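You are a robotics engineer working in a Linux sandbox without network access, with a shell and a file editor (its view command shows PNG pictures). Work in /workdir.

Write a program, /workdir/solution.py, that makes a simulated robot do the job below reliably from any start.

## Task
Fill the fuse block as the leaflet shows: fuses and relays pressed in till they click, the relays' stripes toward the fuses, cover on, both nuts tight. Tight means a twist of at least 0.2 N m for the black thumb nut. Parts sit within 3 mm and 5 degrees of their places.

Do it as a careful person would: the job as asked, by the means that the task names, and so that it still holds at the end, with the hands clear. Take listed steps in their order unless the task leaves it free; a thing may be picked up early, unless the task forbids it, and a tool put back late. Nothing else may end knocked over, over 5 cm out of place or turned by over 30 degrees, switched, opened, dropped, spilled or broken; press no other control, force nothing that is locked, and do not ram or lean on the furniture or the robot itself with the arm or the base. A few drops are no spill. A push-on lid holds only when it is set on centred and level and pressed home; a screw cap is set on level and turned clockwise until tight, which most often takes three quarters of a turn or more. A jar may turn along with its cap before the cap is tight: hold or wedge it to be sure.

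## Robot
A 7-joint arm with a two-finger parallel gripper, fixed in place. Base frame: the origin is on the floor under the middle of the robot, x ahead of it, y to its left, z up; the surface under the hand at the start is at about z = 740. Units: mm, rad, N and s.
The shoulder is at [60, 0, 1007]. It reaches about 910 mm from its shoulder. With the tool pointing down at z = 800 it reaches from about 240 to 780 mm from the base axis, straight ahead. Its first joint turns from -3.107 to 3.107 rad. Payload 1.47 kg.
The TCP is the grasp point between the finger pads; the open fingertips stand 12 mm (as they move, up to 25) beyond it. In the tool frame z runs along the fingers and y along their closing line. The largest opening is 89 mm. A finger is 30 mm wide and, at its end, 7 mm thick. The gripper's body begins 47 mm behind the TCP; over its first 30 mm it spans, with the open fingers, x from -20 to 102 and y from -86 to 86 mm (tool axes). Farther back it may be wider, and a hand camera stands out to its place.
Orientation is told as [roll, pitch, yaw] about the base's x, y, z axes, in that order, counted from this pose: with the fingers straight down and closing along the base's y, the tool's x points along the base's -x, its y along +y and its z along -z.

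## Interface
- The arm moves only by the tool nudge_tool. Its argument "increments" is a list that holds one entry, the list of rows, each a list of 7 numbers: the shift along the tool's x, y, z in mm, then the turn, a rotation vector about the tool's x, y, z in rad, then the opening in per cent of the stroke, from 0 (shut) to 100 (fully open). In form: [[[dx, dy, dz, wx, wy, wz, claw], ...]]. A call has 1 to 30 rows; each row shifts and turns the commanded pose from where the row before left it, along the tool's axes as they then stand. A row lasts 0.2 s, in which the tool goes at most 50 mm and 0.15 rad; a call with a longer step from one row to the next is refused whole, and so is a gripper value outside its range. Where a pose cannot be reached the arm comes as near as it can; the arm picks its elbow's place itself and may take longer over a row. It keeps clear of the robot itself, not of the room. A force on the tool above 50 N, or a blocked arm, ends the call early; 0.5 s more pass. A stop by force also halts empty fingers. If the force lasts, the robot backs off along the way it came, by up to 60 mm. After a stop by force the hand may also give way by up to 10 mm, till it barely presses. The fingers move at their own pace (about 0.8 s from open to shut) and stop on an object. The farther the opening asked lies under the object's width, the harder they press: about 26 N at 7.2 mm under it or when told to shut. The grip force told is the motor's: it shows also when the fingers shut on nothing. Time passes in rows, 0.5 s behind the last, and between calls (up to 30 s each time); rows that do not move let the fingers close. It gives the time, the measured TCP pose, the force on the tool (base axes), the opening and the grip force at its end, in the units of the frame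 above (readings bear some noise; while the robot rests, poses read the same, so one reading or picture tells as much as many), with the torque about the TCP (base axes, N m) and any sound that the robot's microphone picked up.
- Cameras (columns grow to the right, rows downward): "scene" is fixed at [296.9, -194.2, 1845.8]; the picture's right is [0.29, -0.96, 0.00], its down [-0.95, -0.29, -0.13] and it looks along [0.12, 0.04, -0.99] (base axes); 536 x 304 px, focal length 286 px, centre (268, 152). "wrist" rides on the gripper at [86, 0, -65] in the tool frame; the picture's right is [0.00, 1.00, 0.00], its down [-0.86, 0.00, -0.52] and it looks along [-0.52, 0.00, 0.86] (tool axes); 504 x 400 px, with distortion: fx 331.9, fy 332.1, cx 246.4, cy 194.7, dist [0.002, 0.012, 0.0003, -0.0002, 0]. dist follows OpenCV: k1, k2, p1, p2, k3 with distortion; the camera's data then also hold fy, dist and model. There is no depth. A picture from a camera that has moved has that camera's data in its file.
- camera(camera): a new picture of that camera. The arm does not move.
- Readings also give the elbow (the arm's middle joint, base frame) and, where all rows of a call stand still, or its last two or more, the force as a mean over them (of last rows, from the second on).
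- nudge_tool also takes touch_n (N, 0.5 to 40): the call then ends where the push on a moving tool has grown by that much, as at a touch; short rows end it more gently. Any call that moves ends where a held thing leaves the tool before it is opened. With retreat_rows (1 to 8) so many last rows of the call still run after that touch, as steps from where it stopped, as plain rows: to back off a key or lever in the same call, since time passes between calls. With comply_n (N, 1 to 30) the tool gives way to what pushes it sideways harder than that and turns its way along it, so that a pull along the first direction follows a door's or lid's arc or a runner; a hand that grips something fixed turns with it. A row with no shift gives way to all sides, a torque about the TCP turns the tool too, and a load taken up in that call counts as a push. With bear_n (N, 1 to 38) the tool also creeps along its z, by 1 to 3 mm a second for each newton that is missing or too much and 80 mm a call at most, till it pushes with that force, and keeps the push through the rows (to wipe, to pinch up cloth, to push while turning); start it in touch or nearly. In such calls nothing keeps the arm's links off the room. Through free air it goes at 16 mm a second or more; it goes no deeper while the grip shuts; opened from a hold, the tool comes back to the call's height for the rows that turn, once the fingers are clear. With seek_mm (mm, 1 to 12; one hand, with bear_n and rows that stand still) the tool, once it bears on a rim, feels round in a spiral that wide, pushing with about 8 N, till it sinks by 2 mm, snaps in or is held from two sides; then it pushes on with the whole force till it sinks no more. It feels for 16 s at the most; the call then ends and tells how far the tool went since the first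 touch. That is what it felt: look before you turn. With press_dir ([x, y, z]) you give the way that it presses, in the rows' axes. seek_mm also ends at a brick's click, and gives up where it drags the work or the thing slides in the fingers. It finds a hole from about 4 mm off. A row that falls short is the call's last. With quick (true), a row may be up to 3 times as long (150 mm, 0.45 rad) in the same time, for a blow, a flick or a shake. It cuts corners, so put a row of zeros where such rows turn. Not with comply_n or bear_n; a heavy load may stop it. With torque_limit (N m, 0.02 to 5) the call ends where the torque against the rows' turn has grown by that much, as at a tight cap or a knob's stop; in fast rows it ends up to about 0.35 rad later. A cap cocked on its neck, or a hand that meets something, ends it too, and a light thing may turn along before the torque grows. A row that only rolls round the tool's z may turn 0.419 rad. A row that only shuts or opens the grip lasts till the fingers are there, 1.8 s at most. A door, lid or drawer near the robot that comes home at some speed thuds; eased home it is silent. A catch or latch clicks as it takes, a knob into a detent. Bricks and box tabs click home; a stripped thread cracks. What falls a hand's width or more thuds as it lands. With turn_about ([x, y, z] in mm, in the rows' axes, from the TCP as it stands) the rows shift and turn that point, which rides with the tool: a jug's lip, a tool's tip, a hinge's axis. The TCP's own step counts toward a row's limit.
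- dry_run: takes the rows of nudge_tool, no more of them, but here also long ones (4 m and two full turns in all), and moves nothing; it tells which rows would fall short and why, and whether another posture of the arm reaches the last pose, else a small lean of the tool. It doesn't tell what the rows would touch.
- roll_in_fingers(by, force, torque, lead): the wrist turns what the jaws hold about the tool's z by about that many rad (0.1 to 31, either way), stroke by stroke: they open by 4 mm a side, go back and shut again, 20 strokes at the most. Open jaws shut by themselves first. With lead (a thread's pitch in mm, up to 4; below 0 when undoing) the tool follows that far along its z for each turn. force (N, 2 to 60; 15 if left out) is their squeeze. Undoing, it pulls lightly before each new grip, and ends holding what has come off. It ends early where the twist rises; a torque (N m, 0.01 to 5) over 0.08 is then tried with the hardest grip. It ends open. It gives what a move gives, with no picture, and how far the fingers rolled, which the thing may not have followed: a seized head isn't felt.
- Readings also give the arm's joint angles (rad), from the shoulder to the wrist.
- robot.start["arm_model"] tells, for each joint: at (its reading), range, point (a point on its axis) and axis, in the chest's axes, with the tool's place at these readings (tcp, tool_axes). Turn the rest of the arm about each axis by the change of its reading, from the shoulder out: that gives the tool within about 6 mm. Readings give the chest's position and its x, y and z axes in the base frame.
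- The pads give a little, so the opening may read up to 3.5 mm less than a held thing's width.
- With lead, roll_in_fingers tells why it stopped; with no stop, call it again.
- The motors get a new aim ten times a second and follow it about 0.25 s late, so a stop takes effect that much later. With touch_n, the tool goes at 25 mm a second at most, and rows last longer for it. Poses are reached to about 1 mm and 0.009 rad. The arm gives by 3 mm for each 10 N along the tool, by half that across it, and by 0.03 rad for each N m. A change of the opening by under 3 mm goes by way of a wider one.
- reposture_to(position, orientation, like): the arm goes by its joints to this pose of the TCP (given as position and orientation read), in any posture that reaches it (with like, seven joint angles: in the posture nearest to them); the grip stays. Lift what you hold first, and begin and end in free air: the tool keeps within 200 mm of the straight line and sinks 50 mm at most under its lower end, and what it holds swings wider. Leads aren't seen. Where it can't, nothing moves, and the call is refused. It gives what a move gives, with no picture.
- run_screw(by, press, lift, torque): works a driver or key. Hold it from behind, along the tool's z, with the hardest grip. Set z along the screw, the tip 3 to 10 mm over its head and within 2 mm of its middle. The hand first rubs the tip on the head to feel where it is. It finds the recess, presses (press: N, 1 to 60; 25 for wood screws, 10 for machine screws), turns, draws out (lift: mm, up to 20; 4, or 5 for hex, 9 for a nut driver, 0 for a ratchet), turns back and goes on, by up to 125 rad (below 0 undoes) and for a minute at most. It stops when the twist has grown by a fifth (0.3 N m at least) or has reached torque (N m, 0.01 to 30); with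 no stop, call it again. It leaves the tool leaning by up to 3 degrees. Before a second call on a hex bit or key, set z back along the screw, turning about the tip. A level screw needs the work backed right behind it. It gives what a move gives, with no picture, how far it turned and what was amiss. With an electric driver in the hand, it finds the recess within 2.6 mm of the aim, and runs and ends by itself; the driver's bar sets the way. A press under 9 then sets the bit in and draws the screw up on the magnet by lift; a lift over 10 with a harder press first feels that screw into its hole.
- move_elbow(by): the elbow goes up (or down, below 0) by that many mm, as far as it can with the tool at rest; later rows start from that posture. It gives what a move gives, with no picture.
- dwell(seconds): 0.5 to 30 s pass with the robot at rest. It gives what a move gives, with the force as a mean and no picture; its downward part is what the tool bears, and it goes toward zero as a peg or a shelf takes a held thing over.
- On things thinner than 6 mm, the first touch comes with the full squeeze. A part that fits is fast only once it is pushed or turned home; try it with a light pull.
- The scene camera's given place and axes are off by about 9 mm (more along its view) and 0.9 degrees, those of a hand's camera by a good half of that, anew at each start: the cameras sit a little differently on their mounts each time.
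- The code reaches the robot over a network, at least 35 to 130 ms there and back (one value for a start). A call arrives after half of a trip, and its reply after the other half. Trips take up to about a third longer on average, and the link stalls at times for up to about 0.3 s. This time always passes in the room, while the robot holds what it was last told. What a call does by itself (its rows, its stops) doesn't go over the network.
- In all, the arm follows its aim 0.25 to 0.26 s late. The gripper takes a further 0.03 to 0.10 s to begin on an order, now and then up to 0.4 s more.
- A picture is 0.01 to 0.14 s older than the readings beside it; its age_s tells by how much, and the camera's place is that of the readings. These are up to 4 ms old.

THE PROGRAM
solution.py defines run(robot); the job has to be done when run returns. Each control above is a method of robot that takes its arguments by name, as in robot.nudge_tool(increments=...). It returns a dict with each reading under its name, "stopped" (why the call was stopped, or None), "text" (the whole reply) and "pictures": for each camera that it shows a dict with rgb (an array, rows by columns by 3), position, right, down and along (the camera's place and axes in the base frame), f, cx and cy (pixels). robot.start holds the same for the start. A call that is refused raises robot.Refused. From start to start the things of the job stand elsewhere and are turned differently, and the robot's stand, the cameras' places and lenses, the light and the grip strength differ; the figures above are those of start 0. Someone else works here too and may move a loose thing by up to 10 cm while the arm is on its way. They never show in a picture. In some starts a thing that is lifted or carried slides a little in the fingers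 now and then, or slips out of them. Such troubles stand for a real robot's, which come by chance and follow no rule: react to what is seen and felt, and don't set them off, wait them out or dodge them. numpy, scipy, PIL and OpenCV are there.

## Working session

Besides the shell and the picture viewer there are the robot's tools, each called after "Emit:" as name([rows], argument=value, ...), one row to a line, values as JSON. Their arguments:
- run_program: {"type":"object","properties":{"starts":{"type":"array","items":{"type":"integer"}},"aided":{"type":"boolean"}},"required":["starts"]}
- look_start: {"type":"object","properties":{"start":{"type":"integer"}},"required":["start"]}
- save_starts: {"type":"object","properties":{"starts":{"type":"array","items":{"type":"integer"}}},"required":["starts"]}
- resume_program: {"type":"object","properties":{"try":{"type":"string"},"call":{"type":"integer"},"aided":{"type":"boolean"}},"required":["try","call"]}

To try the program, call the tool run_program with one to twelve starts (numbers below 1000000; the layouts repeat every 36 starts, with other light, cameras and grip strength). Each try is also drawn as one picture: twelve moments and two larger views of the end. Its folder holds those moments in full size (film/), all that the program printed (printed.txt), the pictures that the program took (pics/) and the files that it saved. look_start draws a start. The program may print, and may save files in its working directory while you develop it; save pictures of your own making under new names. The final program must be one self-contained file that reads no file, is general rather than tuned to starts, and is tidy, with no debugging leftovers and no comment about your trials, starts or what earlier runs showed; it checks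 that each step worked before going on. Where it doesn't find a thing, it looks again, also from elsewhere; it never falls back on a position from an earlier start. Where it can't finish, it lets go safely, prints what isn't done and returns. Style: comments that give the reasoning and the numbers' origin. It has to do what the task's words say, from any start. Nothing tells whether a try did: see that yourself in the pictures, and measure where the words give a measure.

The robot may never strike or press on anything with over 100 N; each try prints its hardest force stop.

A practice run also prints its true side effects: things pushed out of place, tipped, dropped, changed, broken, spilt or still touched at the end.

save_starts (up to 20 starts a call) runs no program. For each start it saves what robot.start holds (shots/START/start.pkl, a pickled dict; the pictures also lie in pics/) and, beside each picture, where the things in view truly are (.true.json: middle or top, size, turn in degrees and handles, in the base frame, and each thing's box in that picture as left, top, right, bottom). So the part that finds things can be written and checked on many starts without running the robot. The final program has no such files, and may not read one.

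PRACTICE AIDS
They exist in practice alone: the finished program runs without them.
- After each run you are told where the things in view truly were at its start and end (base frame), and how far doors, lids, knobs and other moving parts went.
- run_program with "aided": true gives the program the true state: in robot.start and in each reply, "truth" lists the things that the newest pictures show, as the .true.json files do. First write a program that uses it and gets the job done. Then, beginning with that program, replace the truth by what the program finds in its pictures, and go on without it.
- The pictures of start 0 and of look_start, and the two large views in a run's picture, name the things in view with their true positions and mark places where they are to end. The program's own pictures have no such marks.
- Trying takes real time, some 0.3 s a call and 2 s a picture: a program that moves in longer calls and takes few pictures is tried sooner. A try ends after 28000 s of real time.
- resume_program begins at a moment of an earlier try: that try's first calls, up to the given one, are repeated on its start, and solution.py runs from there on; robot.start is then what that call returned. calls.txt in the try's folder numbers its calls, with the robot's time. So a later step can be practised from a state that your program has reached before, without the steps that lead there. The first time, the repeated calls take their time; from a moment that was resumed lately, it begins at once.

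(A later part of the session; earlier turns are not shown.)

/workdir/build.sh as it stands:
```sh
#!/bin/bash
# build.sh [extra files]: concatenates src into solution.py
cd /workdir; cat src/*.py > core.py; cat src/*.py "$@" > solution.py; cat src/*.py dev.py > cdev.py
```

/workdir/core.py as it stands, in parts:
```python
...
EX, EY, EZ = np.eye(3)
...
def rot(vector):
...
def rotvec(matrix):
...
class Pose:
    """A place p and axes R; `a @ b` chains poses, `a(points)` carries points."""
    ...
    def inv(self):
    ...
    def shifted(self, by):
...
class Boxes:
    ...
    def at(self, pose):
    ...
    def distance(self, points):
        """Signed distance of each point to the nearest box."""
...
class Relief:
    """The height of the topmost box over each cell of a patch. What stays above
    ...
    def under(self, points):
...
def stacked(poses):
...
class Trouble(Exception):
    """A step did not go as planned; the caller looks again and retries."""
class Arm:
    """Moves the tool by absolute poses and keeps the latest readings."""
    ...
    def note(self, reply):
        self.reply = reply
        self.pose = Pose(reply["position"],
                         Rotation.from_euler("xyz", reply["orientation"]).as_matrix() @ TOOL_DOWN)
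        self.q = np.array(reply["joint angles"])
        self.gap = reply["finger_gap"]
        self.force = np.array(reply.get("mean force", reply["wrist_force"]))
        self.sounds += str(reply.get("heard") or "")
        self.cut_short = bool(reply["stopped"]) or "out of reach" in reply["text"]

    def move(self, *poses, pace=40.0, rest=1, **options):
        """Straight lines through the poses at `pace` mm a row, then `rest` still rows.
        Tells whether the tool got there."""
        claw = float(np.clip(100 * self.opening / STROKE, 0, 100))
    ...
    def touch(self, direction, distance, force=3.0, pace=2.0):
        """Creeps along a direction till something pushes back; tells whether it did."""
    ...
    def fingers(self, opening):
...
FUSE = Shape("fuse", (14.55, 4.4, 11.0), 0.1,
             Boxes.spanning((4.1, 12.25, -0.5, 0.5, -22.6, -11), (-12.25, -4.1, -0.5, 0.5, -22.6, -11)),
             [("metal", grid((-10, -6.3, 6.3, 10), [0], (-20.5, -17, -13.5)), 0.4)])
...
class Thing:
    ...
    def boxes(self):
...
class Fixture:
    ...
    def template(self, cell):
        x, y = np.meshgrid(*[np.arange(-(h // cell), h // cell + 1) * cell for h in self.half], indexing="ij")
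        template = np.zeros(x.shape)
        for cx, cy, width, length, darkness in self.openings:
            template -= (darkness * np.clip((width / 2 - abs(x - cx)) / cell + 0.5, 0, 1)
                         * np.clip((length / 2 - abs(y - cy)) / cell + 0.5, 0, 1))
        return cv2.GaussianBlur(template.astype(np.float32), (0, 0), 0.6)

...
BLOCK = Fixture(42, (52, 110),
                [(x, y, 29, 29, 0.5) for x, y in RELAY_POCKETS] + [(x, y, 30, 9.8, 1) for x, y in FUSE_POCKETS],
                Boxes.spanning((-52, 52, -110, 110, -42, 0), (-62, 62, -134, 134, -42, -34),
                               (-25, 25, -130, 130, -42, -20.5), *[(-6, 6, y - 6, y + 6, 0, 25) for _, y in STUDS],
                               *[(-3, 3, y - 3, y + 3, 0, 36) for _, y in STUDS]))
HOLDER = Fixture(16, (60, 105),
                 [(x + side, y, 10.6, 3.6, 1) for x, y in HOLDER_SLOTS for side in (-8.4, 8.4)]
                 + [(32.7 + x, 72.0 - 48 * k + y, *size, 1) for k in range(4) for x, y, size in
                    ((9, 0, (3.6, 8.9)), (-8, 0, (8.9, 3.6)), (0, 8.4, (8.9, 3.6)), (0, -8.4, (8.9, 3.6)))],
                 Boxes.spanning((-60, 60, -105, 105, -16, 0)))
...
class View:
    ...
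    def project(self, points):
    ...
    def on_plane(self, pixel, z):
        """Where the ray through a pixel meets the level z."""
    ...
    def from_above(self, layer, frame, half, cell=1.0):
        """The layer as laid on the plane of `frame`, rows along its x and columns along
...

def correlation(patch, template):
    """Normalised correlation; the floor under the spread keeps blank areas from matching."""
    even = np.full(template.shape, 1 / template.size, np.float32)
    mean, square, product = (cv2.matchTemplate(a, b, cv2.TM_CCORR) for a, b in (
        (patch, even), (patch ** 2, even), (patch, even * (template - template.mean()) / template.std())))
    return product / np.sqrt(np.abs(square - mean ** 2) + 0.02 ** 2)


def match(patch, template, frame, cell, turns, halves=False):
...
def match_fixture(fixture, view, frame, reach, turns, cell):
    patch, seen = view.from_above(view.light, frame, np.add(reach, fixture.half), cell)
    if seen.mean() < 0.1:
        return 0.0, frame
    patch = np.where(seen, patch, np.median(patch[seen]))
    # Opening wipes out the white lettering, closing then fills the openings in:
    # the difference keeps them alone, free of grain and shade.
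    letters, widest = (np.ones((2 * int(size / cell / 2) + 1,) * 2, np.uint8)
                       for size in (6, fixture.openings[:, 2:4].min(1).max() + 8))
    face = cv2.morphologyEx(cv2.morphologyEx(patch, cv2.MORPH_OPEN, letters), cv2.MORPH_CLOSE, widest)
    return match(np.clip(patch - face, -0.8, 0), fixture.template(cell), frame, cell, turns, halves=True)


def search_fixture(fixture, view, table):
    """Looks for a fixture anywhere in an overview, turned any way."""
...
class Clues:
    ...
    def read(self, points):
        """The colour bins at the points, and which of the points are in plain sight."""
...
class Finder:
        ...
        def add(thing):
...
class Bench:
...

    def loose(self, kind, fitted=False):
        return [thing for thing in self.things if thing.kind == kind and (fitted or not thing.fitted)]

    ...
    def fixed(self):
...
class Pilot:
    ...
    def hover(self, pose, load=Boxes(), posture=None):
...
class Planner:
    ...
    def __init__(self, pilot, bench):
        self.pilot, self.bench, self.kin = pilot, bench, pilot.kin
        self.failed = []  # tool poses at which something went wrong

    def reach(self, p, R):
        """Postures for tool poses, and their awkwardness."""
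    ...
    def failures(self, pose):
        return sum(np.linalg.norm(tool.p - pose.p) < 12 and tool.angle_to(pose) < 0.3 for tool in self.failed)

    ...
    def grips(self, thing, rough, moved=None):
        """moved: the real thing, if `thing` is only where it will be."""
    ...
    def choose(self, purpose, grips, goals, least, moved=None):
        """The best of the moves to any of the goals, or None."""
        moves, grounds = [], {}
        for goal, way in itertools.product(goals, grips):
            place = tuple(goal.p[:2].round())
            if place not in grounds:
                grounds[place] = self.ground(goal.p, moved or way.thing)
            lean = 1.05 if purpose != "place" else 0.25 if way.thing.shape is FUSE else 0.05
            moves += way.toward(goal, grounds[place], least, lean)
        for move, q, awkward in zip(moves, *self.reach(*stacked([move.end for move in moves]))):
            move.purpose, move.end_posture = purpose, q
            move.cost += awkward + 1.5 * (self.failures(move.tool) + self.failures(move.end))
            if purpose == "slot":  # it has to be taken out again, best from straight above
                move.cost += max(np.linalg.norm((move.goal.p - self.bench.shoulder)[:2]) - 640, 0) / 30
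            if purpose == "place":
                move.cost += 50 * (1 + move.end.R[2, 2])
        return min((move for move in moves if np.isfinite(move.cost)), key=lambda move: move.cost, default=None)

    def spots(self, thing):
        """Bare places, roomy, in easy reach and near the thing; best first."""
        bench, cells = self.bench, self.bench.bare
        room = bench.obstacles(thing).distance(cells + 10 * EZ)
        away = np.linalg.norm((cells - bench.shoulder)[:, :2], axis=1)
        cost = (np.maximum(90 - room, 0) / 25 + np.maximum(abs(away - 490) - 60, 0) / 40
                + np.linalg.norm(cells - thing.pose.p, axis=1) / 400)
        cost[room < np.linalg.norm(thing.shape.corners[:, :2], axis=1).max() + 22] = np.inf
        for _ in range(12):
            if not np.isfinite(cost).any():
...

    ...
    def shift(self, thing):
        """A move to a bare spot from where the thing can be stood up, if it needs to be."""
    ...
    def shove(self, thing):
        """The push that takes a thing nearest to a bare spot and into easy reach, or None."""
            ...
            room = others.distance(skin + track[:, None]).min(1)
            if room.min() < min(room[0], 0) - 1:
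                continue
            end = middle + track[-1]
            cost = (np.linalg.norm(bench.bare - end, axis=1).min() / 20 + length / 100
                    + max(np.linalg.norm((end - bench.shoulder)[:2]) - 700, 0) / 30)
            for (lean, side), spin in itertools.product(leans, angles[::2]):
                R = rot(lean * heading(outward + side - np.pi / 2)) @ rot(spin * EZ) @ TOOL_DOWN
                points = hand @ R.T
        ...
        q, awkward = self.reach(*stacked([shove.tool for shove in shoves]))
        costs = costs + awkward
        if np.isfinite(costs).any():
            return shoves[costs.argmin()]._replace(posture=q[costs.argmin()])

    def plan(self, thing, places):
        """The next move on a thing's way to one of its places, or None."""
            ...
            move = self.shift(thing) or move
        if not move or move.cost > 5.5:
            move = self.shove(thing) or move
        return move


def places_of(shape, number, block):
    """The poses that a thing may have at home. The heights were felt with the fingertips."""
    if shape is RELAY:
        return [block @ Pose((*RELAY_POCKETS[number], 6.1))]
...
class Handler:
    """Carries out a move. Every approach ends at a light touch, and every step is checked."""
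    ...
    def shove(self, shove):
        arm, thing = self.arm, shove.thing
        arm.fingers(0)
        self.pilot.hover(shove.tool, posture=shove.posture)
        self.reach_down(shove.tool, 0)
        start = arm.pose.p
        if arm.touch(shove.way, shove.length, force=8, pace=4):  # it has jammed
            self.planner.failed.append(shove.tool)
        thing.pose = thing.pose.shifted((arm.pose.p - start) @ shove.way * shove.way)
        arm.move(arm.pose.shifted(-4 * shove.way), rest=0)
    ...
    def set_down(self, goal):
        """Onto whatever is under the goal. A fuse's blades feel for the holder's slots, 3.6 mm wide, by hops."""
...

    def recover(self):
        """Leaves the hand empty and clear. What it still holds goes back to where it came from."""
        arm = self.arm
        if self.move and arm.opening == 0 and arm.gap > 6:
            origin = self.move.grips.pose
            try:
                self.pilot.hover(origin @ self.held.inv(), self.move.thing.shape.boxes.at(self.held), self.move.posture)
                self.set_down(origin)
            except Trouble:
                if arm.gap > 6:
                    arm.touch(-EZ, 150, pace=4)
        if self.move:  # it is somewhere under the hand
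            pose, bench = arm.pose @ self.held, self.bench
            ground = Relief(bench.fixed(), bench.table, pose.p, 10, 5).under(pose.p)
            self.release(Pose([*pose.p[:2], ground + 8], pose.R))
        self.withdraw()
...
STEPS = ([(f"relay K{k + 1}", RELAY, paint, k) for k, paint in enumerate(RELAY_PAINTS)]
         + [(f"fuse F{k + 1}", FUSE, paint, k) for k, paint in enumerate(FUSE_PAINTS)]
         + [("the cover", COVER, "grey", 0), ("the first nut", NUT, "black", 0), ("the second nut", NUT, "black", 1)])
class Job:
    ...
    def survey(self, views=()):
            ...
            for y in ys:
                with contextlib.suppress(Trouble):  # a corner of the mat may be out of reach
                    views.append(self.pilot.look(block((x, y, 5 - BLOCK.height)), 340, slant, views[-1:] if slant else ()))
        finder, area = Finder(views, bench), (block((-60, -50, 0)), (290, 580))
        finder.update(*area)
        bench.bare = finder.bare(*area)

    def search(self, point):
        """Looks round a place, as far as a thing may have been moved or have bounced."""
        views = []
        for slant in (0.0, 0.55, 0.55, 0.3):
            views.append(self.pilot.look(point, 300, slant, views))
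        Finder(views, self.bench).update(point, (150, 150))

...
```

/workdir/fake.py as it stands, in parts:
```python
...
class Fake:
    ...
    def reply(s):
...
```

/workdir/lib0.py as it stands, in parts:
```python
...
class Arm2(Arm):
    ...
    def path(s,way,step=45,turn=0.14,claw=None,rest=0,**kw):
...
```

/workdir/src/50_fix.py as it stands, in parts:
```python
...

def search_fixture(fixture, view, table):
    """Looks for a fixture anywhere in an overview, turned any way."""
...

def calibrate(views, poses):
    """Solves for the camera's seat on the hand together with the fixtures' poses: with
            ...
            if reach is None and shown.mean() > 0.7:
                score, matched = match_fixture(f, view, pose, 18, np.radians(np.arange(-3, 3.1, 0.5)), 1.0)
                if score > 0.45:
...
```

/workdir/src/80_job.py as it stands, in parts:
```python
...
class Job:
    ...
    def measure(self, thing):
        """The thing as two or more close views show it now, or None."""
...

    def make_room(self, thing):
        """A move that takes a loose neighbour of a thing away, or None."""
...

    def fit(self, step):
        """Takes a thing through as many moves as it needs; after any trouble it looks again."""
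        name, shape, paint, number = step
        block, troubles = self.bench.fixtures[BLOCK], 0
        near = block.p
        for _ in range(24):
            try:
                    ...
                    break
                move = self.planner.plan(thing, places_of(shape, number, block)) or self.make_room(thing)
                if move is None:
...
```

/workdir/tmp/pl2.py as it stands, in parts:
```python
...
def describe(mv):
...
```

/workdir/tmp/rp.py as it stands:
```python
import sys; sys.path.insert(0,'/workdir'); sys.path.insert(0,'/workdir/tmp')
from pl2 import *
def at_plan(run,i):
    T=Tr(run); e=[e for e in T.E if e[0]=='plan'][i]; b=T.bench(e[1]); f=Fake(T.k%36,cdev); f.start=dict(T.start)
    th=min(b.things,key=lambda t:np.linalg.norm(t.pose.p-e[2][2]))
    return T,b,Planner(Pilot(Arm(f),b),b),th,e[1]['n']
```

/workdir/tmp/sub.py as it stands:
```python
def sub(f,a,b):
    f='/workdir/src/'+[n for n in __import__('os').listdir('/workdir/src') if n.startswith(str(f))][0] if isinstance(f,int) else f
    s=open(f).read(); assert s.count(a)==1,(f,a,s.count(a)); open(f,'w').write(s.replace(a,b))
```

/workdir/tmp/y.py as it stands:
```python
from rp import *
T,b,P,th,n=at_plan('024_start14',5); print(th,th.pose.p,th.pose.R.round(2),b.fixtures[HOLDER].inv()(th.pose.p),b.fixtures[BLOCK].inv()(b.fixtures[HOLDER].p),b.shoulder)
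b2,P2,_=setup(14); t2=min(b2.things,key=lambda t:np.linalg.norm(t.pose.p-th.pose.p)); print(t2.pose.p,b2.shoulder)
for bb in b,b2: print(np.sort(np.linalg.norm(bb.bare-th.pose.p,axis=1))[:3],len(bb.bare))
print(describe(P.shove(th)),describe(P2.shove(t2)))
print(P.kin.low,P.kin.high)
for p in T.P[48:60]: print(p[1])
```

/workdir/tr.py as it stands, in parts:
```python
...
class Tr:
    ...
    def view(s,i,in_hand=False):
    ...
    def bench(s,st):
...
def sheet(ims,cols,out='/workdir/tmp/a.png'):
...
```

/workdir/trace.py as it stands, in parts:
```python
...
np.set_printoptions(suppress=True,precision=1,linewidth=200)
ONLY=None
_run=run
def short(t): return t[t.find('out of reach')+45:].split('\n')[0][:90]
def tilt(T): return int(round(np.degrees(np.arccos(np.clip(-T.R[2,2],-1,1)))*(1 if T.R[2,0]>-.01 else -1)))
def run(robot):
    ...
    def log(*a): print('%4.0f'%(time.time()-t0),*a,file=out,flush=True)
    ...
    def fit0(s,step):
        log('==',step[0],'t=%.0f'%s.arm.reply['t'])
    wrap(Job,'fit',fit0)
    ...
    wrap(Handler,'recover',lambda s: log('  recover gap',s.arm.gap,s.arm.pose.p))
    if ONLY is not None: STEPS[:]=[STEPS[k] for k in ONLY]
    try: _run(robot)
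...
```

```bash
cd /workdir && cat > tmp/x.py <<'E'
from rp import *
ims=[]
for run in ['021_start44','021_start41']:
    T=Tr(run); st=[e for e in T.E if e[0]=='survey'][0][1]; b=T.bench(st); n=[p[0] for p in T.P].index('survey'); p=b.fixtures[HOLDER]
    for i in range(n-5,n):
        v=T.view(i); patch,seen=v.from_above(v.image,p,(80,150),1.0); ims.append((patch[...,::-1]*seen[...,None]).astype(np.uint8))
sheet(ims,5)
E
python tmp/x.py; python tmp/y.py | tail -n +4
```

```text
[ 599.48 -669.21  744.48] [  60.     -0.01 1007.1 ]
[53.13 55.84 57.8 ] 3462
[53.15 55.88 57.87] 3212
push(43 [0.9 0.4] x[-0.  -0.7] L60 z742.1) push(43 [0.9 0.4] x[-0.  -0.7] L60 z742.0)
[-3.05 -2.02 -3.05 -0.05 -3.05 -1.66 -3.05] [3.05 2.06 3.05 3.16 3.05 3.11 3.05]
[ 568.6 -636.4  831.7]
[ 573.9 -631.8  831.5]
[ 590.9 -624.5  831.8]
[ 585.5 -629.   831.8]
[ 538.1 -675.8  831.6]
[ 543.3 -671.1  831.4]
[ 550.5 -674.2  831.8]
[ 560.8 -655.6  824.3]
[ 552.  -668.2  832.5]
[ 547.3 -672.2  832.5]
[ 555.3 -675.4  832. ]
[ 565.9 -656.8  824.8]
```

View /workdir/tmp/a.png

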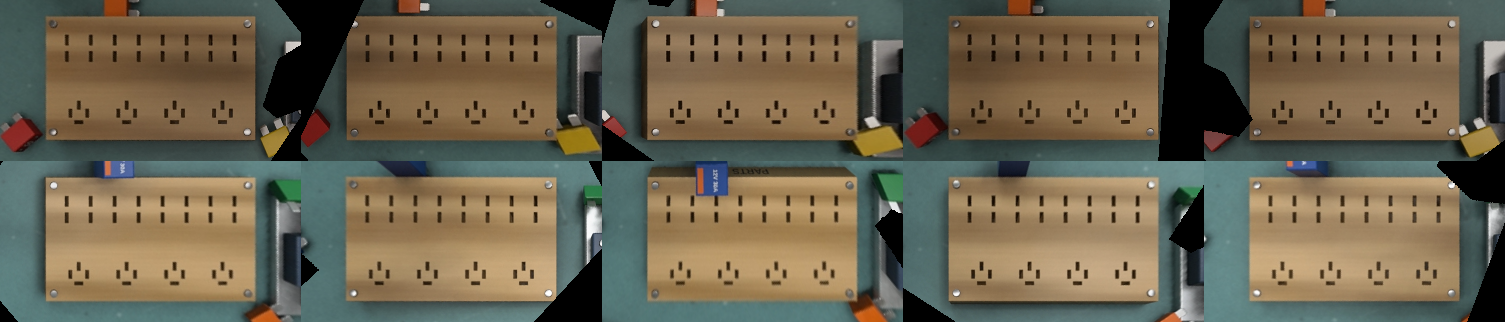

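```bash
cd /workdir && python - <<'E'
import sys; sys.path.insert(0,'tmp')
from sub import sub
sub(40,'''def correlation(patch, template):
    """Normalised correlation; the floor under the spread keeps blank areas from matching."""
    even = np.full(template.shape, 1 / template.size, np.float32)
    mean, square, product = (cv2.matchTemplate(a, b, cv2.TM_CCORR) for a, b in (
        (patch, even), (patch ** 2, even), (patch, even * (template - template.mean()) / template.std())))
''','''def correlation(patch, template):
    """Normalised correlation, leaving out the cells where the template is NaN.
    The floor under the spread keeps blank areas from matching."""
    even = (np.isfinite(template) / np.isfinite(template).sum()).astype(np.float32)
    pattern = np.nan_to_num(template - np.nanmean(template)) / np.nanstd(template)
    mean, square, product = (cv2.matchTemplate(a, b, cv2.TM_CCORR)
                             for a, b in ((patch, even), (patch ** 2, even), (patch, even * pattern)))
''')
sub(30,'''        return cv2.GaussianBlur(template.astype(np.float32), (0, 0), 0.6)''','''        near = distance_transform_edt(template == 0) * cell < 6  # at the rim, parts and shadows may show
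        return np.where(near, gaussian_filter(template, 0.6), np.nan)''')
E
./build.sh; cat > tmp/x.py <<'E'
from rp import *
for run in ['024_start37','024_start14']+[r.split('/')[-1] for r in sorted(glob.glob('/workdir/runs/021*'))]:
    T=Tr(run); st=[e for e in T.E if e[0]=='survey'][0][1]; b=T.bench(st); n=[p[0] for p in T.P].index('survey'); T.mount=Pose(); out=[]
    for j,(f,p) in enumerate(b.fixtures.items()):
        if run=='024_start37' and j: p=p@Pose((0,48,0))
        m=[search_fixture(f,T.view(i),740) for i in range(n-10)]
        out.append(' '.join('%.2f@%d'%(s,np.linalg.norm(r.p-p.p)) for s,r in m))
        vs=[T.view(i) for i in range(n-10+5*j,n-5+5*j)]; q=p@Pose((0,45,0))
        m=[match_fixture(f,v,q,65,np.radians([-2,0,2,178,180,182]),1.2) for v in vs]
        out.append(' '.join('%.2f'%s+('!'*int(abs(p.inv()(r.p)[1])>12)) for s,r in m))
    print(run[9:],*out,sep=' | ')
E
python tmp/x.py
```

```text
37 | 0.80@1 0.81@3 0.79@6 | 0.68 0.68 0.80 0.65 0.67 | 0.71@46 0.18@348 0.75@47 | 0.48 0.34! 0.52 0.45! 0.46!
14 | 0.83@3 0.84@5 0.72@6 | 0.72 0.68 0.84 0.70 0.74 | 0.18@350 0.18@134 0.85@4 | 0.53 0.41! 0.96 0.39! 0.79
37 | 0.79@1 0.81@4 0.82@6 | 0.69 0.68 0.80 0.66 0.67 | 0.71@46 0.20@348 0.91@1 | 0.56 0.35! 0.60 0.42! 0.52!
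39 | 0.81@2 0.62@3 0.57@3 | 0.74 0.80 0.82 0.78 0.75 | 0.94@4 0.16@623 0.91@4 | 0.92 0.76 0.81 0.92 0.93
41 | 0.80@7 0.82@5 0.73@8 | 0.73 0.75 0.75 0.77 0.70 | 0.92@7 0.18@204 0.86@7 | 0.34! 0.72 0.62 0.58 0.48!
42 | 0.79@1 0.65@5 0.66@2 | 0.75 0.79 0.81 0.77 0.73 | 0.96@3 0.19@252 0.92@4 | 0.89 0.89 0.81 0.85 0.79
44 | 0.75@1 0.55@7 0.60@4 | 0.61 0.62 0.76 0.61 0.64 | 0.74@6 0.19@345 0.77@4 | 0.47! 0.32! 0.39! 0.38! 0.45!
45 | 0.83@3 0.81@4 0.71@5 | 0.75 0.75 0.83 0.79 0.73 | 0.93@1 0.15@378 0.88@4 | 0.61 0.71 0.61 0.66 0.74
46 | 0.51@45 0.81@10 0.71@7 0.77@10 | 0.81 0.81 0.67 0.81 0.72 | 0.83@9 0.57@7 0.15@515 0.90@8 | 0.86 0.89 0.76 0.54! 0.70
47 | 0.82@3 0.76@4 0.74@5 | 0.77 0.79 0.83 0.80 0.75 | 0.91@4 0.18@298 0.89@2 | 0.81 0.82 0.97 0.77 0.90
48 | 0.83@3 0.57@1 0.65@4 | 0.71 0.81 0.81 0.78 0.76 | 0.77@47 0.21@256 0.84@3 | 0.77 0.73 0.69 0.65 0.70
49 | 0.78@1 0.59@2 0.67@1 | 0.71 0.75 0.80 0.77 0.69 | 0.86@2 0.17@395 0.92@1 | 0.85 0.78 0.80 0.75 0.83
53 | 0.80@2 0.50@43 0.61@41 | 0.77 0.79 0.75 0.78 0.72 | 0.87@4 0.18@242 0.87@3 | 0.67 0.65 0.71 0.62 0.52!
54 | 0.80@8 0.63@9 0.54@48 | 0.74 0.80 0.80 0.75 0.74 | 0.94@9 0.23@389 0.88@8 | 0.86 0.78 0.92 0.89 0.77
```

```bash
cd /workdir && python - <<'E'
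import sys; sys.path.insert(0,'tmp')
from sub import sub
sub(40,'''    """Normalised correlation, leaving out the cells where the template is NaN.
    The floor under the spread keeps blank areas from matching."""
    even = (np.isfinite(template) / np.isfinite(template).sum()).astype(np.float32)
    pattern = np.nan_to_num(template - np.nanmean(template)) / np.nanstd(template)
    mean, square, product = (cv2.matchTemplate(a, b, cv2.TM_CCORR)
                             for a, b in ((patch, even), (patch ** 2, even), (patch, even * pattern)))
''','''    """Normalised correlation; the floor under the spread keeps blank areas from matching."""
    even = np.full(template.shape, 1 / template.size, np.float32)
    mean, square, product = (cv2.matchTemplate(a, b, cv2.TM_CCORR) for a, b in (
        (patch, even), (patch ** 2, even), (patch, even * (template - template.mean()) / template.std())))
''')
sub(30,'''        near = distance_transform_edt(template == 0) * cell < 6  # at the rim, parts and shadows may show
        return np.where(near, gaussian_filter(template, 0.6), np.nan)''','''        return gaussian_filter(template, 0.6)''')
sub(50,'''for size in (6, fixture.openings[:, 2:4].min(1).max() + 8))''','''for size in (6 * (fixture is BLOCK), fixture.openings[:, 2:4].min(1).max() + 8))''')
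sub(50,"wipes out the white lettering","wipes out the block's white lettering")
E
./build.sh; python tmp/x.py
```

```text
37 | 0.80@1 0.81@3 0.76@5 | 0.70 0.73 0.78 0.67 0.68 | 0.63@45 0.19@158 0.88@2 | 0.51 0.37 0.51 0.50! 0.48
14 | 0.81@3 0.80@5 0.71@8 | 0.74 0.66 0.80 0.73 0.72 | 0.18@264 0.16@264 0.85@4 | 0.59 0.48 0.95 0.43 0.81
37 | 0.80@1 0.80@4 0.75@6 | 0.71 0.73 0.78 0.68 0.69 | 0.61@46 0.19@592 0.91@1 | 0.61 0.39 0.65 0.45 0.57
39 | 0.78@2 0.58@37 0.60@5 | 0.72 0.77 0.77 0.75 0.72 | 0.94@4 0.22@643 0.91@4 | 0.91 0.79 0.82 0.92 0.93
41 | 0.78@7 0.77@4 0.70@8 | 0.69 0.67 0.67 0.73 0.67 | 0.92@7 0.20@240 0.86@7 | 0.36 0.69 0.63 0.57 0.51
42 | 0.78@1 0.59@38 0.66@0 | 0.74 0.76 0.79 0.75 0.71 | 0.96@3 0.22@545 0.92@4 | 0.90 0.89 0.83 0.86 0.82
44 | 0.78@1 0.57@7 0.52@37 | 0.65 0.68 0.77 0.65 0.67 | 0.76@6 0.25@250 0.81@4 | 0.49 0.35 0.45 0.45! 0.49
45 | 0.80@3 0.80@4 0.68@5 | 0.69 0.70 0.77 0.76 0.71 | 0.94@2 0.20@489 0.89@4 | 0.62 0.70 0.64 0.59 0.75
46 | 0.49@44 0.78@10 0.70@7 0.74@10 | 0.77 0.78 0.61 0.75 0.67 | 0.84@9 0.55@7 0.20@516 0.87@8 | 0.82 0.88 0.78 0.52! 0.72
47 | 0.80@3 0.76@4 0.72@4 | 0.74 0.73 0.80 0.76 0.71 | 0.91@4 0.17@630 0.90@2 | 0.81 0.79 0.93 0.78 0.90
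48 | 0.80@3 0.54@41 0.68@4 | 0.71 0.81 0.77 0.74 0.75 | 0.90@3 0.21@554 0.85@3 | 0.79 0.78 0.73 0.70 0.74
49 | 0.78@1 0.61@2 0.66@0 | 0.71 0.73 0.78 0.74 0.70 | 0.87@2 0.17@256 0.93@1 | 0.85 0.80 0.82 0.77 0.85
53 | 0.75@2 0.55@43 0.59@2 | 0.72 0.72 0.71 0.72 0.69 | 0.86@4 0.16@266 0.72@3 | 0.65 0.66 0.72 0.64 0.56
54 | 0.76@8 0.59@32 0.54@48 | 0.71 0.76 0.77 0.73 0.71 | 0.94@9 0.18@254 0.90@8 | 0.86 0.81 0.92 0.89 0.80
```

```bash
cd /workdir && cat > tmp/z.py <<'E'
from rp import *
ims=[]
for run,j in [('021_start44',1),('021_start41',0),('021_start39',0)]:
    T=Tr(run); st=[e for e in T.E if e[0]=='survey'][0][1]; b=T.bench(st); n=[p[0] for p in T.P].index('survey'); p=b.fixtures[HOLDER]
    v=T.view(n-5+j); cell=1.2
    patch,seen=v.from_above(v.light,p@Pose((0,45,0)),np.add(65,HOLDER.half),cell); print(seen.mean())
    patch=np.where(seen,patch,np.median(patch[seen])); face=cv2.morphologyEx(patch,cv2.MORPH_CLOSE,np.ones((9,9),np.uint8)); d=np.clip(patch-face,-.8,0)
    t=HOLDER.template(cell); c=t.shape[0]//2; d=d.astype(np.float32); t=t.astype(np.float32)
    print(correlation(d[:-c-1],t[:c]).max(),correlation(d[c:],t[c:]).max(),match_fixture(HOLDER,v,p@Pose((0,45,0)),65,[0.],cell)[0])
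    T.mount=Pose(); v=T.view(n-5+j); print([round(float(match_fixture(HOLDER,v,p@Pose((0,45,0)),65,[np.radians(a)],cell)[0]),2) for a in (-2,-1,0,1,2)], st['mount'][0],np.degrees(rotvec(st['mount'][1])))
    ims.append(cv2.resize(cv2.cvtColor((255+d*300).clip(0,255).astype(np.uint8),8),None,fx=1.6,fy=1.6))
sheet(ims,3)
E
python tmp/z.py
```

```text
0.8633743046984631
0.9101789 0.91815287 0.9101788
[0.34, 0.38, 0.35, 0.36, 0.3] [2.87 1.28 9.82] [ 0.43 -0.41 -0.57]
0.919640894719935
0.93232393 0.9397302 0.9323239
[0.35, 0.4, 0.36, 0.38, 0.34] [-1.97 -4.05 -8.12] [-0.16 -0.47 -0.32]
0.9054897120733089
0.94255775 0.95276254 0.9425577
[0.57, 0.78, 0.91, 0.79, 0.58] [-8.28 -2.72  1.62] [-0.    0.48  0.  ]
```

View /workdir/tmp/a.png

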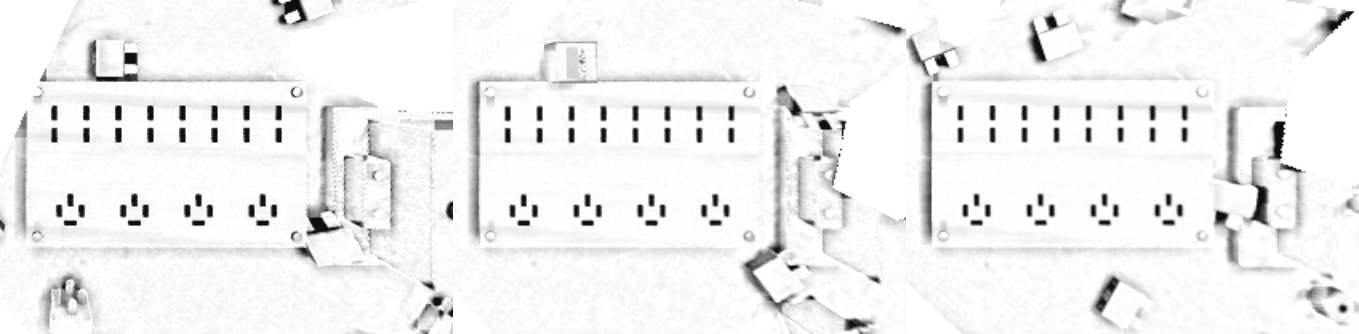

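```bash
cd /workdir && python - <<'E'
import sys; sys.path.insert(0,'tmp')
from sub import sub
s=open('src/50_fix.py').read()
a=s.index('def search_fixture'); b=s.index('def calibrate')
s=s[:a]+'''def match_near(fixture, view, pose, reach, turns=(-3, -2, -1, 0, 1, 2, 3)):
    """The best match round a pose, also at other heights: a camera that sits 9 mm off along its view
    sees the pattern 4 % too large or too small, which is more than a slot's width."""
    return max((match_fixture(fixture, view, pose.shifted(rise * EZ), reach, np.radians(turns), 1.2) for rise in (-9, 0, 9)),
               key=lambda entry: entry[0])


def on_level(view, pose, z):
    return Pose(view.on_plane(view.project(pose.p), z), pose.R)


def search_fixture(fixture, view, table):
    """Looks for a fixture anywhere in an overview, turned any way."""
    z = table + fixture.height
    frame = Pose(view.on_plane(view.centre, z))
    _, pose = match_fixture(fixture, view, frame, 420 - np.array(fixture.half), np.radians(np.arange(0, 360, 3)), 2.5)
    score, pose = match_near(fixture, view, pose, 65)
    return score, on_level(view, pose, z)


def confirm_fixture(fixture, pose, views):
    """From afar a row of openings may have been matched a step off, or end for end: close views vote on it."""
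    matches = [match_near(fixture, view, pose, 65, (-1.5, 0, 1.5, 180)) for view in views]
    scores = np.array([score for score, _ in matches])
    poses = [on_level(view, matched, pose.p[2]) for view, (_, matched) in zip(views, matches)]
    places = stacked(poses)[0]
    votes = (np.linalg.norm(places - places[:, None], axis=2) < 20) @ scores
    return poses[np.argmax(votes + 0.01 * scores)]


'''+s[b:]
open('src/50_fix.py','w').write(s)
sub(50,"match_fixture(f, view, pose, 18, np.radians(np.arange(-3, 3.1, 0.5)), 1.0)","match_near(f, view, pose, 20)")
sub(50,'''for size in (6 * (fixture is BLOCK), fixture''','''for size in (6, fixture''')
sub(50,"wipes out the block's white lettering","wipes out the white lettering")
E
./build.sh; cat > tmp/x.py <<'E'
from rp import *
import time
for run in ['024_start37','024_start14']+[r.split('/')[-1] for r in sorted(glob.glob('/workdir/runs/021*'))]:
    T=Tr(run); st=[e for e in T.E if e[0]=='survey'][0][1]; b=T.bench(st); n=[p[0] for p in T.P].index('survey'); T.mount=Pose(); out=[]; F={}; close=[]; t0=time.time()
    for j,(f,p) in enumerate(b.fixtures.items()):
        if run=='024_start37' and j: p=b.fixtures[f]=p@Pose((0,48,0))
        m=[search_fixture(f,T.view(i),740) for i in range(n-10)]
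        out.append(' '.join('%.2f@%d'%(s,np.linalg.norm(r.p-p.p)) for s,r in m))
        vs=[T.view(i) for i in range(n-10+5*j,n-5+5*j)]; q=max(m,key=lambda e:e[0])[1]@Pose((0,45,0)); close+=vs
        m=[match_near(f,v,q,65,(-1.5,0,1.5,180)) for v in vs]
        out.append(' '.join('%.2f'%s+('!'*int(abs(p.inv()(r.p)[1])>20)) for s,r in m)); F[f]=confirm_fixture(f,q,vs)
    mount,F,table,miss=calibrate(close,F)
    print(run[9:],*out,'err %.2f %.2f miss %.2f %ds'%(max(np.linalg.norm(F[f].p-b.fixtures[f].p) for f in F),np.linalg.norm(mount.p-b.mount.p),miss,time.time()-t0),sep=' | ')
E
python tmp/x.py
```

```text
37 | 0.80@1 0.80@3 0.76@6 | 0.75 0.82 0.78 0.74 0.74 | 0.86@5 0.15@311 0.87@2 | 0.59 0.83 0.63 0.80 0.94 | err 0.04 0.15 miss 0.13 9s
14 | 0.79@3 0.78@5 0.70@6 | 0.78 0.73 0.79 0.79 0.73 | 0.19@257 0.16@343 0.84@5 | 0.89 0.86 0.91 0.94 0.81 | err 0.01 0.02 miss 0.26 9s
37 | 0.80@0 0.80@4 0.76@6 | 0.76 0.83 0.78 0.75 0.75 | 0.86@5 0.18@591 0.91@2 | 0.80 0.86 0.70 0.88 0.93 | err 0.00 0.04 miss 0.15 9s
39 | 0.76@2 0.56@37 0.58@4 | 0.72 0.76 0.78 0.74 0.73 | 0.94@4 0.22@622 0.91@4 | 0.94 0.78 0.82 0.88 0.89 | err 0.00 0.01 miss 0.17 9s
41 | 0.78@7 0.78@4 0.73@9 | 0.71 0.74 0.78 0.75 0.73 | 0.86@7 0.20@159 0.92@7 | 0.87 0.71 0.72 0.76 0.91 | err 0.00 0.02 miss 0.18 9s
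42 | 0.76@1 0.57@39 0.65@1 | 0.73 0.77 0.78 0.75 0.73 | 0.94@3 0.21@545 0.92@3 | 0.93 0.85 0.86 0.87 0.80 | err 0.00 0.01 miss 0.20 9s
44 | 0.80@1 0.58@8 0.51@37 | 0.73 0.79 0.77 0.74 0.76 | 0.87@6 0.25@250 0.92@4 | 0.93 0.81 0.82 0.89 0.87 | err 0.00 0.01 miss 0.14 9s
45 | 0.79@3 0.80@4 0.68@6 | 0.72 0.75 0.78 0.77 0.73 | 0.94@1 0.20@489 0.90@3 | 0.85 0.72 0.68 0.70 0.77 | err 0.00 0.01 miss 0.15 8s
46 | 0.54@9 0.77@9 0.71@9 0.76@8 | 0.76 0.78 0.80 0.75 0.71 | 0.92@8 0.59@7 0.20@514 0.92@8 | 0.87 0.88 0.81 0.68 0.81 | err 0.00 0.01 miss 0.25 10s
47 | 0.79@3 0.75@3 0.71@4 | 0.75 0.74 0.81 0.77 0.72 | 0.92@2 0.17@258 0.95@3 | 0.84 0.82 0.89 0.86 0.89 | err 0.00 0.00 miss 0.15 8s
48 | 0.78@3 0.55@41 0.68@4 | 0.71 0.80 0.76 0.73 0.78 | 0.89@2 0.20@505 0.87@3 | 0.76 0.70 0.67 0.70 0.84 | err 0.01 0.01 miss 0.19 8s
49 | 0.76@1 0.59@3 0.65@1 | 0.71 0.73 0.78 0.74 0.71 | 0.92@1 0.20@256 0.92@1 | 0.82 0.79 0.75 0.80 0.86 | err 0.00 0.04 miss 0.19 8s
53 | 0.76@1 0.54@42 0.61@1 | 0.73 0.76 0.81 0.75 0.72 | 0.93@4 0.19@276 0.78@4 | 0.78 0.71 0.78 0.72 0.89 | err 0.00 0.00 miss 0.17 8s
54 | 0.75@8 0.58@32 0.54@8 | 0.72 0.77 0.77 0.72 0.72 | 0.91@9 0.18@561 0.91@8 | 0.85 0.72 0.82 0.86 0.77 | err 0.00 0.00 miss 0.18 8s
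```

```bash
cd /workdir && python - <<'E'
import sys; sys.path.insert(0,'tmp')
from sub import sub
sub(70,'''            if room.min() < min(room[0], 0) - 1:
                continue
            end = middle + track[-1]
            cost = (np.linalg.norm(bench.bare - end, axis=1).min() / 20 + length / 100
                    + max(np.linalg.norm((end - bench.shoulder)[:2]) - 700, 0) / 30)
''','''            end = middle + track[-1]
            if room.min() < min(room[0], 0) - 1 or bench.away(end) > max(bench.away(middle) - 5, 700):
                continue
            cost = np.linalg.norm(bench.bare - end, axis=1).min() / 20 + length / 100 + max(bench.away(end) - 700, 0) / 30
''')
sub(70,'''        costs = costs + awkward
''','''        costs = costs + awkward + self.reach(*stacked([s.tool.shifted(s.length * s.way) for s in shoves]))[1] / 2
''')
sub(70,'''max(np.linalg.norm((move.goal.p - self.bench.shoulder)[:2]) - 640, 0)''','''max(self.bench.away(move.goal.p) - 640, 0)''')
sub(70,'''        away = np.linalg.norm((cells - bench.shoulder)[:, :2], axis=1)
        cost = (np.maximum(90 - room, 0) / 25 + np.maximum(abs(away - 490) - 60, 0) / 40
''','''        cost = (np.maximum(90 - room, 0) / 25 + np.maximum(abs(bench.away(cells) - 490) - 60, 0) / 40
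''')
sub(60,'''    def loose(self, kind, fitted=False):''','''    def away(self, points):
        return np.linalg.norm((points - self.shoulder)[..., :2], axis=-1)

    def loose(self, kind, fitted=False):''')
sub(70,'''

def places_of(''','''
    def blocker(self, thing, places):
        """The loose neighbour that has to go before there is a move for a thing, or None."""
        things = self.bench.things
        neighbours = sorted((other for other in things if other is not thing and not other.fitted),
                            key=lambda other: other.boxes.distance(thing.pose.p))[:8]
        try:
            for count, other in enumerate(neighbours, 1):
                self.bench.things = [kept for kept in things if kept not in neighbours[:count]]
                if self.plan(thing, places):
                    return other
        finally:
            self.bench.things = things


def places_of(''')
s=open('src/80_job.py').read()
a=s.index('    def make_room'); b=s.index('    def fit(')
s=s[:a]+'''    def make_room(self, thing, places):
        """A move that takes away the neighbour which is in the way, or None."""
        other = self.planner.blocker(thing, places)
        other = other and self.measure(other)
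        return other and (self.planner.shift(other) or self.planner.shove(other))

'''+s[b:]
open('src/80_job.py','w').write(s)
sub(80,'''self.planner.plan(thing, places_of(shape, number, block)) or self.make_room(thing)''','''self.planner.plan(thing, places) or self.make_room(thing, places)''')
sub(80,'''        block, troubles = self.bench.fixtures[BLOCK], 0
        near = block.p
''','''        block = self.bench.fixtures[BLOCK]
        places, near, troubles = places_of(shape, number, block), block.p, 0
''')
E
./build.sh; cat > tmp/y.py <<'E'
from rp import *
import time
T,b,P,th,n=at_plan('024_start14',5); pl=places_of(FUSE,6,b.fixtures[BLOCK])
for it in range(6):
    t=time.time(); mv=P.plan(th,pl); print(mv and describe(mv))
    if mv: break
    o=P.blocker(th,pl); print(o,o.pose.p,time.time()-t); mv=P.shift(o); print(describe(mv),mv.goal.p); o.pose=mv.goal
E
python tmp/y.py
```

```text
None
black relay [ 449.94 -439.25  766.77] 5.096966743469238
table(w28 0>0 A560 c0.4) [ 252.18 -387.22  766.77]
push(57 [-1.  0.] x[ 0.4 -0.4] L60 z744.8)
```

```bash
cd /workdir && python - <<'E'
import sys; sys.path.insert(0,'tmp')
from sub import sub
sub(20,'''        self.cut_short = bool(reply["stopped"]) or "out of reach" in reply["text"]
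''','''        self.cut_short = bool(reply["stopped"]) or "out of reach" in reply["text"]
        if "left the tool" in str(reply["stopped"]):
            self.aim = self.pose
            raise Trouble("it slipped out of the fingers")
''')
sub(75,'''        if self.move and arm.opening == 0 and arm.gap > 6:
            origin = self.move.grips.pose
            try:
                self.pilot.hover(origin @ self.held.inv(), self.move.thing.shape.boxes.at(self.held), self.move.posture)
                self.set_down(origin)
            except Trouble:
                if arm.gap > 6:
                    arm.touch(-EZ, 150, pace=4)
        if self.move:  # it is somewhere under the hand
            pose, bench = arm.pose @ self.held, self.bench
            ground = Relief(bench.fixed(), bench.table, pose.p, 10, 5).under(pose.p)
''','''        with contextlib.suppress(Trouble):
            if self.holding():
                origin = self.move.grips.pose
                self.pilot.hover(origin @ self.held.inv(), self.move.thing.shape.boxes.at(self.held), self.move.posture)
                self.set_down(origin)
        with contextlib.suppress(Trouble):
            if self.holding():  # or else onto what is below
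                arm.touch(-EZ, 150, pace=4)
        if self.move:  # it is somewhere under the hand
            pose, bench = arm.pose @ self.held, self.bench
            ground = Relief(bench.fixed(), bench.table, pose.p, 10, 5).under(pose.p)
''')
sub(75,'''    def recover(self):''','''    def holding(self):
        return self.move and self.arm.opening == 0 and self.arm.gap > 6

    def recover(self):''')
sub(75,'''        if arm.touch(shove.way, shove.length, force=8, pace=4):  # it has jammed
            self.planner.failed.append(shove.tool)
''','''        arm.touch(shove.way, shove.length, force=8, pace=4)  # this ends early if the thing jams
''')
sub(75,'''        arm, thing = self.arm, shove.thing
''','''        arm, thing = self.arm, shove.thing
        self.planner.shoved.append(shove.tool)
''')
sub(70,'''        self.failed = []  # tool poses at which something went wrong
''','''        self.failed = []  # tool poses at which something went wrong
        self.shoved = []  # and those from which a push has been tried
''')
sub(70,"for tool in self.failed)","for tool in self.failed + self.shoved)")
sub(70,'''        if not move or move.cost > 5.5:
''','''        # A grip on a few mm² may slip; it is risked only where pushing has not helped.
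        if not move or move.cost > 4.4 + 0.5 * sum(np.linalg.norm(tool.p - thing.pose.p) < 80 for tool in self.shoved):
''')
sub('trace.py',"ONLY=None\n","ONLY=None\nDROPS={}\n")
sub('trace.py',"    if ONLY is not None:",'''    carry0,swing0=Handler.carry,Arm.swing; S['moves']=collections.Counter()
    def carry(s,goal,posture):
        key=(S['step'],s.move.purpose); S['moves'][key]+=1; f=DROPS.get(key,[])
        if S['moves'][key]<=len(f):
            f=f[S['moves'][key]-1]; end=goal@s.held.inv(); a=s.arm; T=Pose(a.pose.p+f*(end.p-a.pose.p),a.pose.R@rot(min(f,1)*rotvec(a.pose.R.T@end.R)))
            s.pilot.hover(T,s.move.thing.shape.boxes.at(s.held)); a.fingers(a.gap+8); a.move(rest=3); a.fingers(0); log('  DROPPED at',a.pose.p); raise Trouble('dropped')
        carry0(s,goal,posture)
    Handler.carry=carry
    if ONLY is not None:''')
sub('trace.py',"        log('==',step[0]","        S['step']=step[0].split()[-1]; log('==',step[0]")
E
cat > only.sh <<'E'
#!/bin/bash
# only.sh STEPS [DROPS]
cd /workdir; sed "s/^ONLY=None/ONLY=$1/; s/^DROPS={}/DROPS=${2:-dict()}/" trace.py > tmp/trace_only.py; ./build.sh tmp/trace_only.py; python -c "import solution"
E
cat > t.sh <<'E'
#!/bin/bash
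for r in /workdir/runs/$1*; do echo $r; cut -c1-${2:-140} $r/trace.txt | grep -v "touch3.*free"; done
E
chmod +x t.sh; ./only.sh "[0,6,7,10]"
```

```text
(no output)
```

Emit:
run_program(starts=[37,14], aided=true)

```text
start 37: the program ran to its end; ended at 579 s after 437 calls; force stops 0; side effects: none; picture: runs/025_start37/film.png
truly, at the start (base frame, mm): clear cover middle [624.0, 160.0, 763.0], turned -128.0 degrees; black relay middle [647.0, -583.0, 760.0], turned -108.0 degrees; blue relay middle [431.0, -170.0, 760.0], turned -55.0 degrees; black relay middle [479.0, -386.0, 760.0], turned -107.0 degrees; white relay middle [399.0, -432.0, 760.0], turned 176.0 degrees; green blade fuse middle [712.0, -364.0, 744.0], turned 122.0 degrees; yellow blade fuse middle [527.0, -229.0, 744.0], turned 89.0 degrees; red blade fuse middle [576.0, -316.0, 749.0], turned 93.0 degrees; orange blade fuse middle [480.0, -294.0, 744.0], turned 166.0 degrees; blue blade fuse middle [374.0, -493.0, 744.0], turned -173.0 degrees; yellow blade fuse middle [639.0, -318.0, 749.0], turned 90.0 degrees; orange blade fuse middle [513.0, -510.0, 744.0], turned -60.0 degrees; green blade fuse middle [534.0, -639.0, 744.0], turned -130.0 degrees; black thumb nut middle [514.0, -55.0, 747.0], turned 156.0 degrees; black thumb nut middle [709.0, -181.0, 747.0], turned -147.0 degrees
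truly, at the end (base frame, mm): clear cover middle [624.0, 160.0, 763.0], turned -128.0 degrees; black relay middle [647.0, -583.0, 760.0], turned -108.0 degrees; blue relay middle [431.0, -170.0, 760.0], turned -55.0 degrees; black relay middle [647.0, -107.0, 782.0], turned -90.0 degrees; white relay middle [399.0, -432.0, 760.0], turned 176.0 degrees; green blade fuse middle [712.0, -364.0, 744.0], turned 122.0 degrees; yellow blade fuse middle [527.0, -229.0, 744.0], turned 89.0 degrees; red blade fuse middle [593.0, -140.0, 779.0], turned -90.0 degrees; orange blade fuse middle [593.0, -160.0, 779.0], turned -90.0 degrees; blue blade fuse middle [374.0, -493.0, 744.0], turned -173.0 degrees; yellow blade fuse middle [639.0, -318.0, 749.0], turned 90.0 degrees; orange blade fuse middle [594.0, -220.0, 778.0], turned 90.0 degrees; green blade fuse middle [534.0, -639.0, 744.0], turned -130.0 degrees; black thumb nut middle [514.0, -55.0, 747.0], turned 156.0 degrees
fuse F3: no free way there
All parts clicked, the cover is on and both nuts are tight.

start 14: the program ran to its end; ended at 936 s after 705 calls; force stops 0; side effects: none; picture: runs/025_start14/film.png
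truly, at the start (base frame, mm): clear cover middle [535.0, 55.0, 763.0], turned 125.0 degrees; black relay middle [450.0, -440.0, 760.0], turned 15.0 degrees; blue relay middle [371.0, -276.0, 760.0], turned 143.0 degrees; black relay middle [337.0, -486.0, 760.0], turned -86.0 degrees; white relay middle [689.0, -183.0, 754.0], turned 167.0 degrees; green blade fuse middle [409.0, -570.0, 744.0], turned -104.0 degrees; yellow blade fuse middle [441.0, -351.0, 744.0], turned -23.0 degrees; red blade fuse middle [506.0, -415.0, 749.0], turned 80.0 degrees; orange blade fuse middle [605.0, -670.0, 744.0], turned 173.0 degrees; blue blade fuse middle [693.0, -476.0, 744.0], turned -95.0 degrees; yellow blade fuse middle [670.0, -320.0, 744.0], turned -65.0 degrees; orange blade fuse middle [491.0, -271.0, 747.0], turned 25.0 degrees; green blade fuse middle [349.0, -413.0, 744.0], turned 157.0 degrees; black thumb nut middle [335.0, -185.0, 747.0], turned 6.0 degrees; black thumb nut middle [380.0, -187.0, 747.0], turned -88.0 degrees
truly, at the end (base frame, mm): clear cover middle [535.0, 55.0, 763.0], turned 125.0 degrees; black relay middle [597.0, -207.0, 782.0], turned -90.0 degrees; blue relay middle [371.0, -276.0, 760.0], turned 143.0 degrees; black relay middle [337.0, -486.0, 760.0], turned -86.0 degrees; white relay middle [689.0, -183.0, 754.0], turned 167.0 degrees; green blade fuse middle [409.0, -570.0, 744.0], turned -104.0 degrees; yellow blade fuse middle [441.0, -351.0, 744.0], turned -23.0 degrees; red blade fuse middle [543.0, -240.0, 778.0], turned -90.0 degrees; orange blade fuse middle [543.0, -320.0, 789.0], turned 90.0 degrees; blue blade fuse middle [693.0, -476.0, 744.0], turned -95.0 degrees; yellow blade fuse middle [670.0, -320.0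, 744.0], turned -65.0 degrees; orange blade fuse middle [544.0, -260.0, 778.0], turned -90.0 degrees; green blade fuse middle [349.0, -413.0, 744.0], turned 157.0 degrees; black thumb nut middle [335.0, -185.0, 747.0], turned 6.0 degrees; black thumb nut middle [380.0, -187.0, 747.0], turned -88.0 degrees
fuse F7: the orange fuse is no longer where it was
fuse F7: the orange fuse is no longer where it was
fuse F7: the orange fuse is no longer where it was
fuse F7: the orange fuse does not sit in its pocket
fuse F7: the orange fuse does not sit in its pocket
fuse F7: the orange fuse does not sit in its pocket
fuse F7: the orange fuse does not sit in its pocket
fuse F7: the orange fuse does not sit in its pocket
fuse F7: the orange fuse does not sit in its pocket
fuse F7: the orange fuse does not sit in its pocket
Stopped: fuse F7 could not be fitted.
Not done: fuse F7
```

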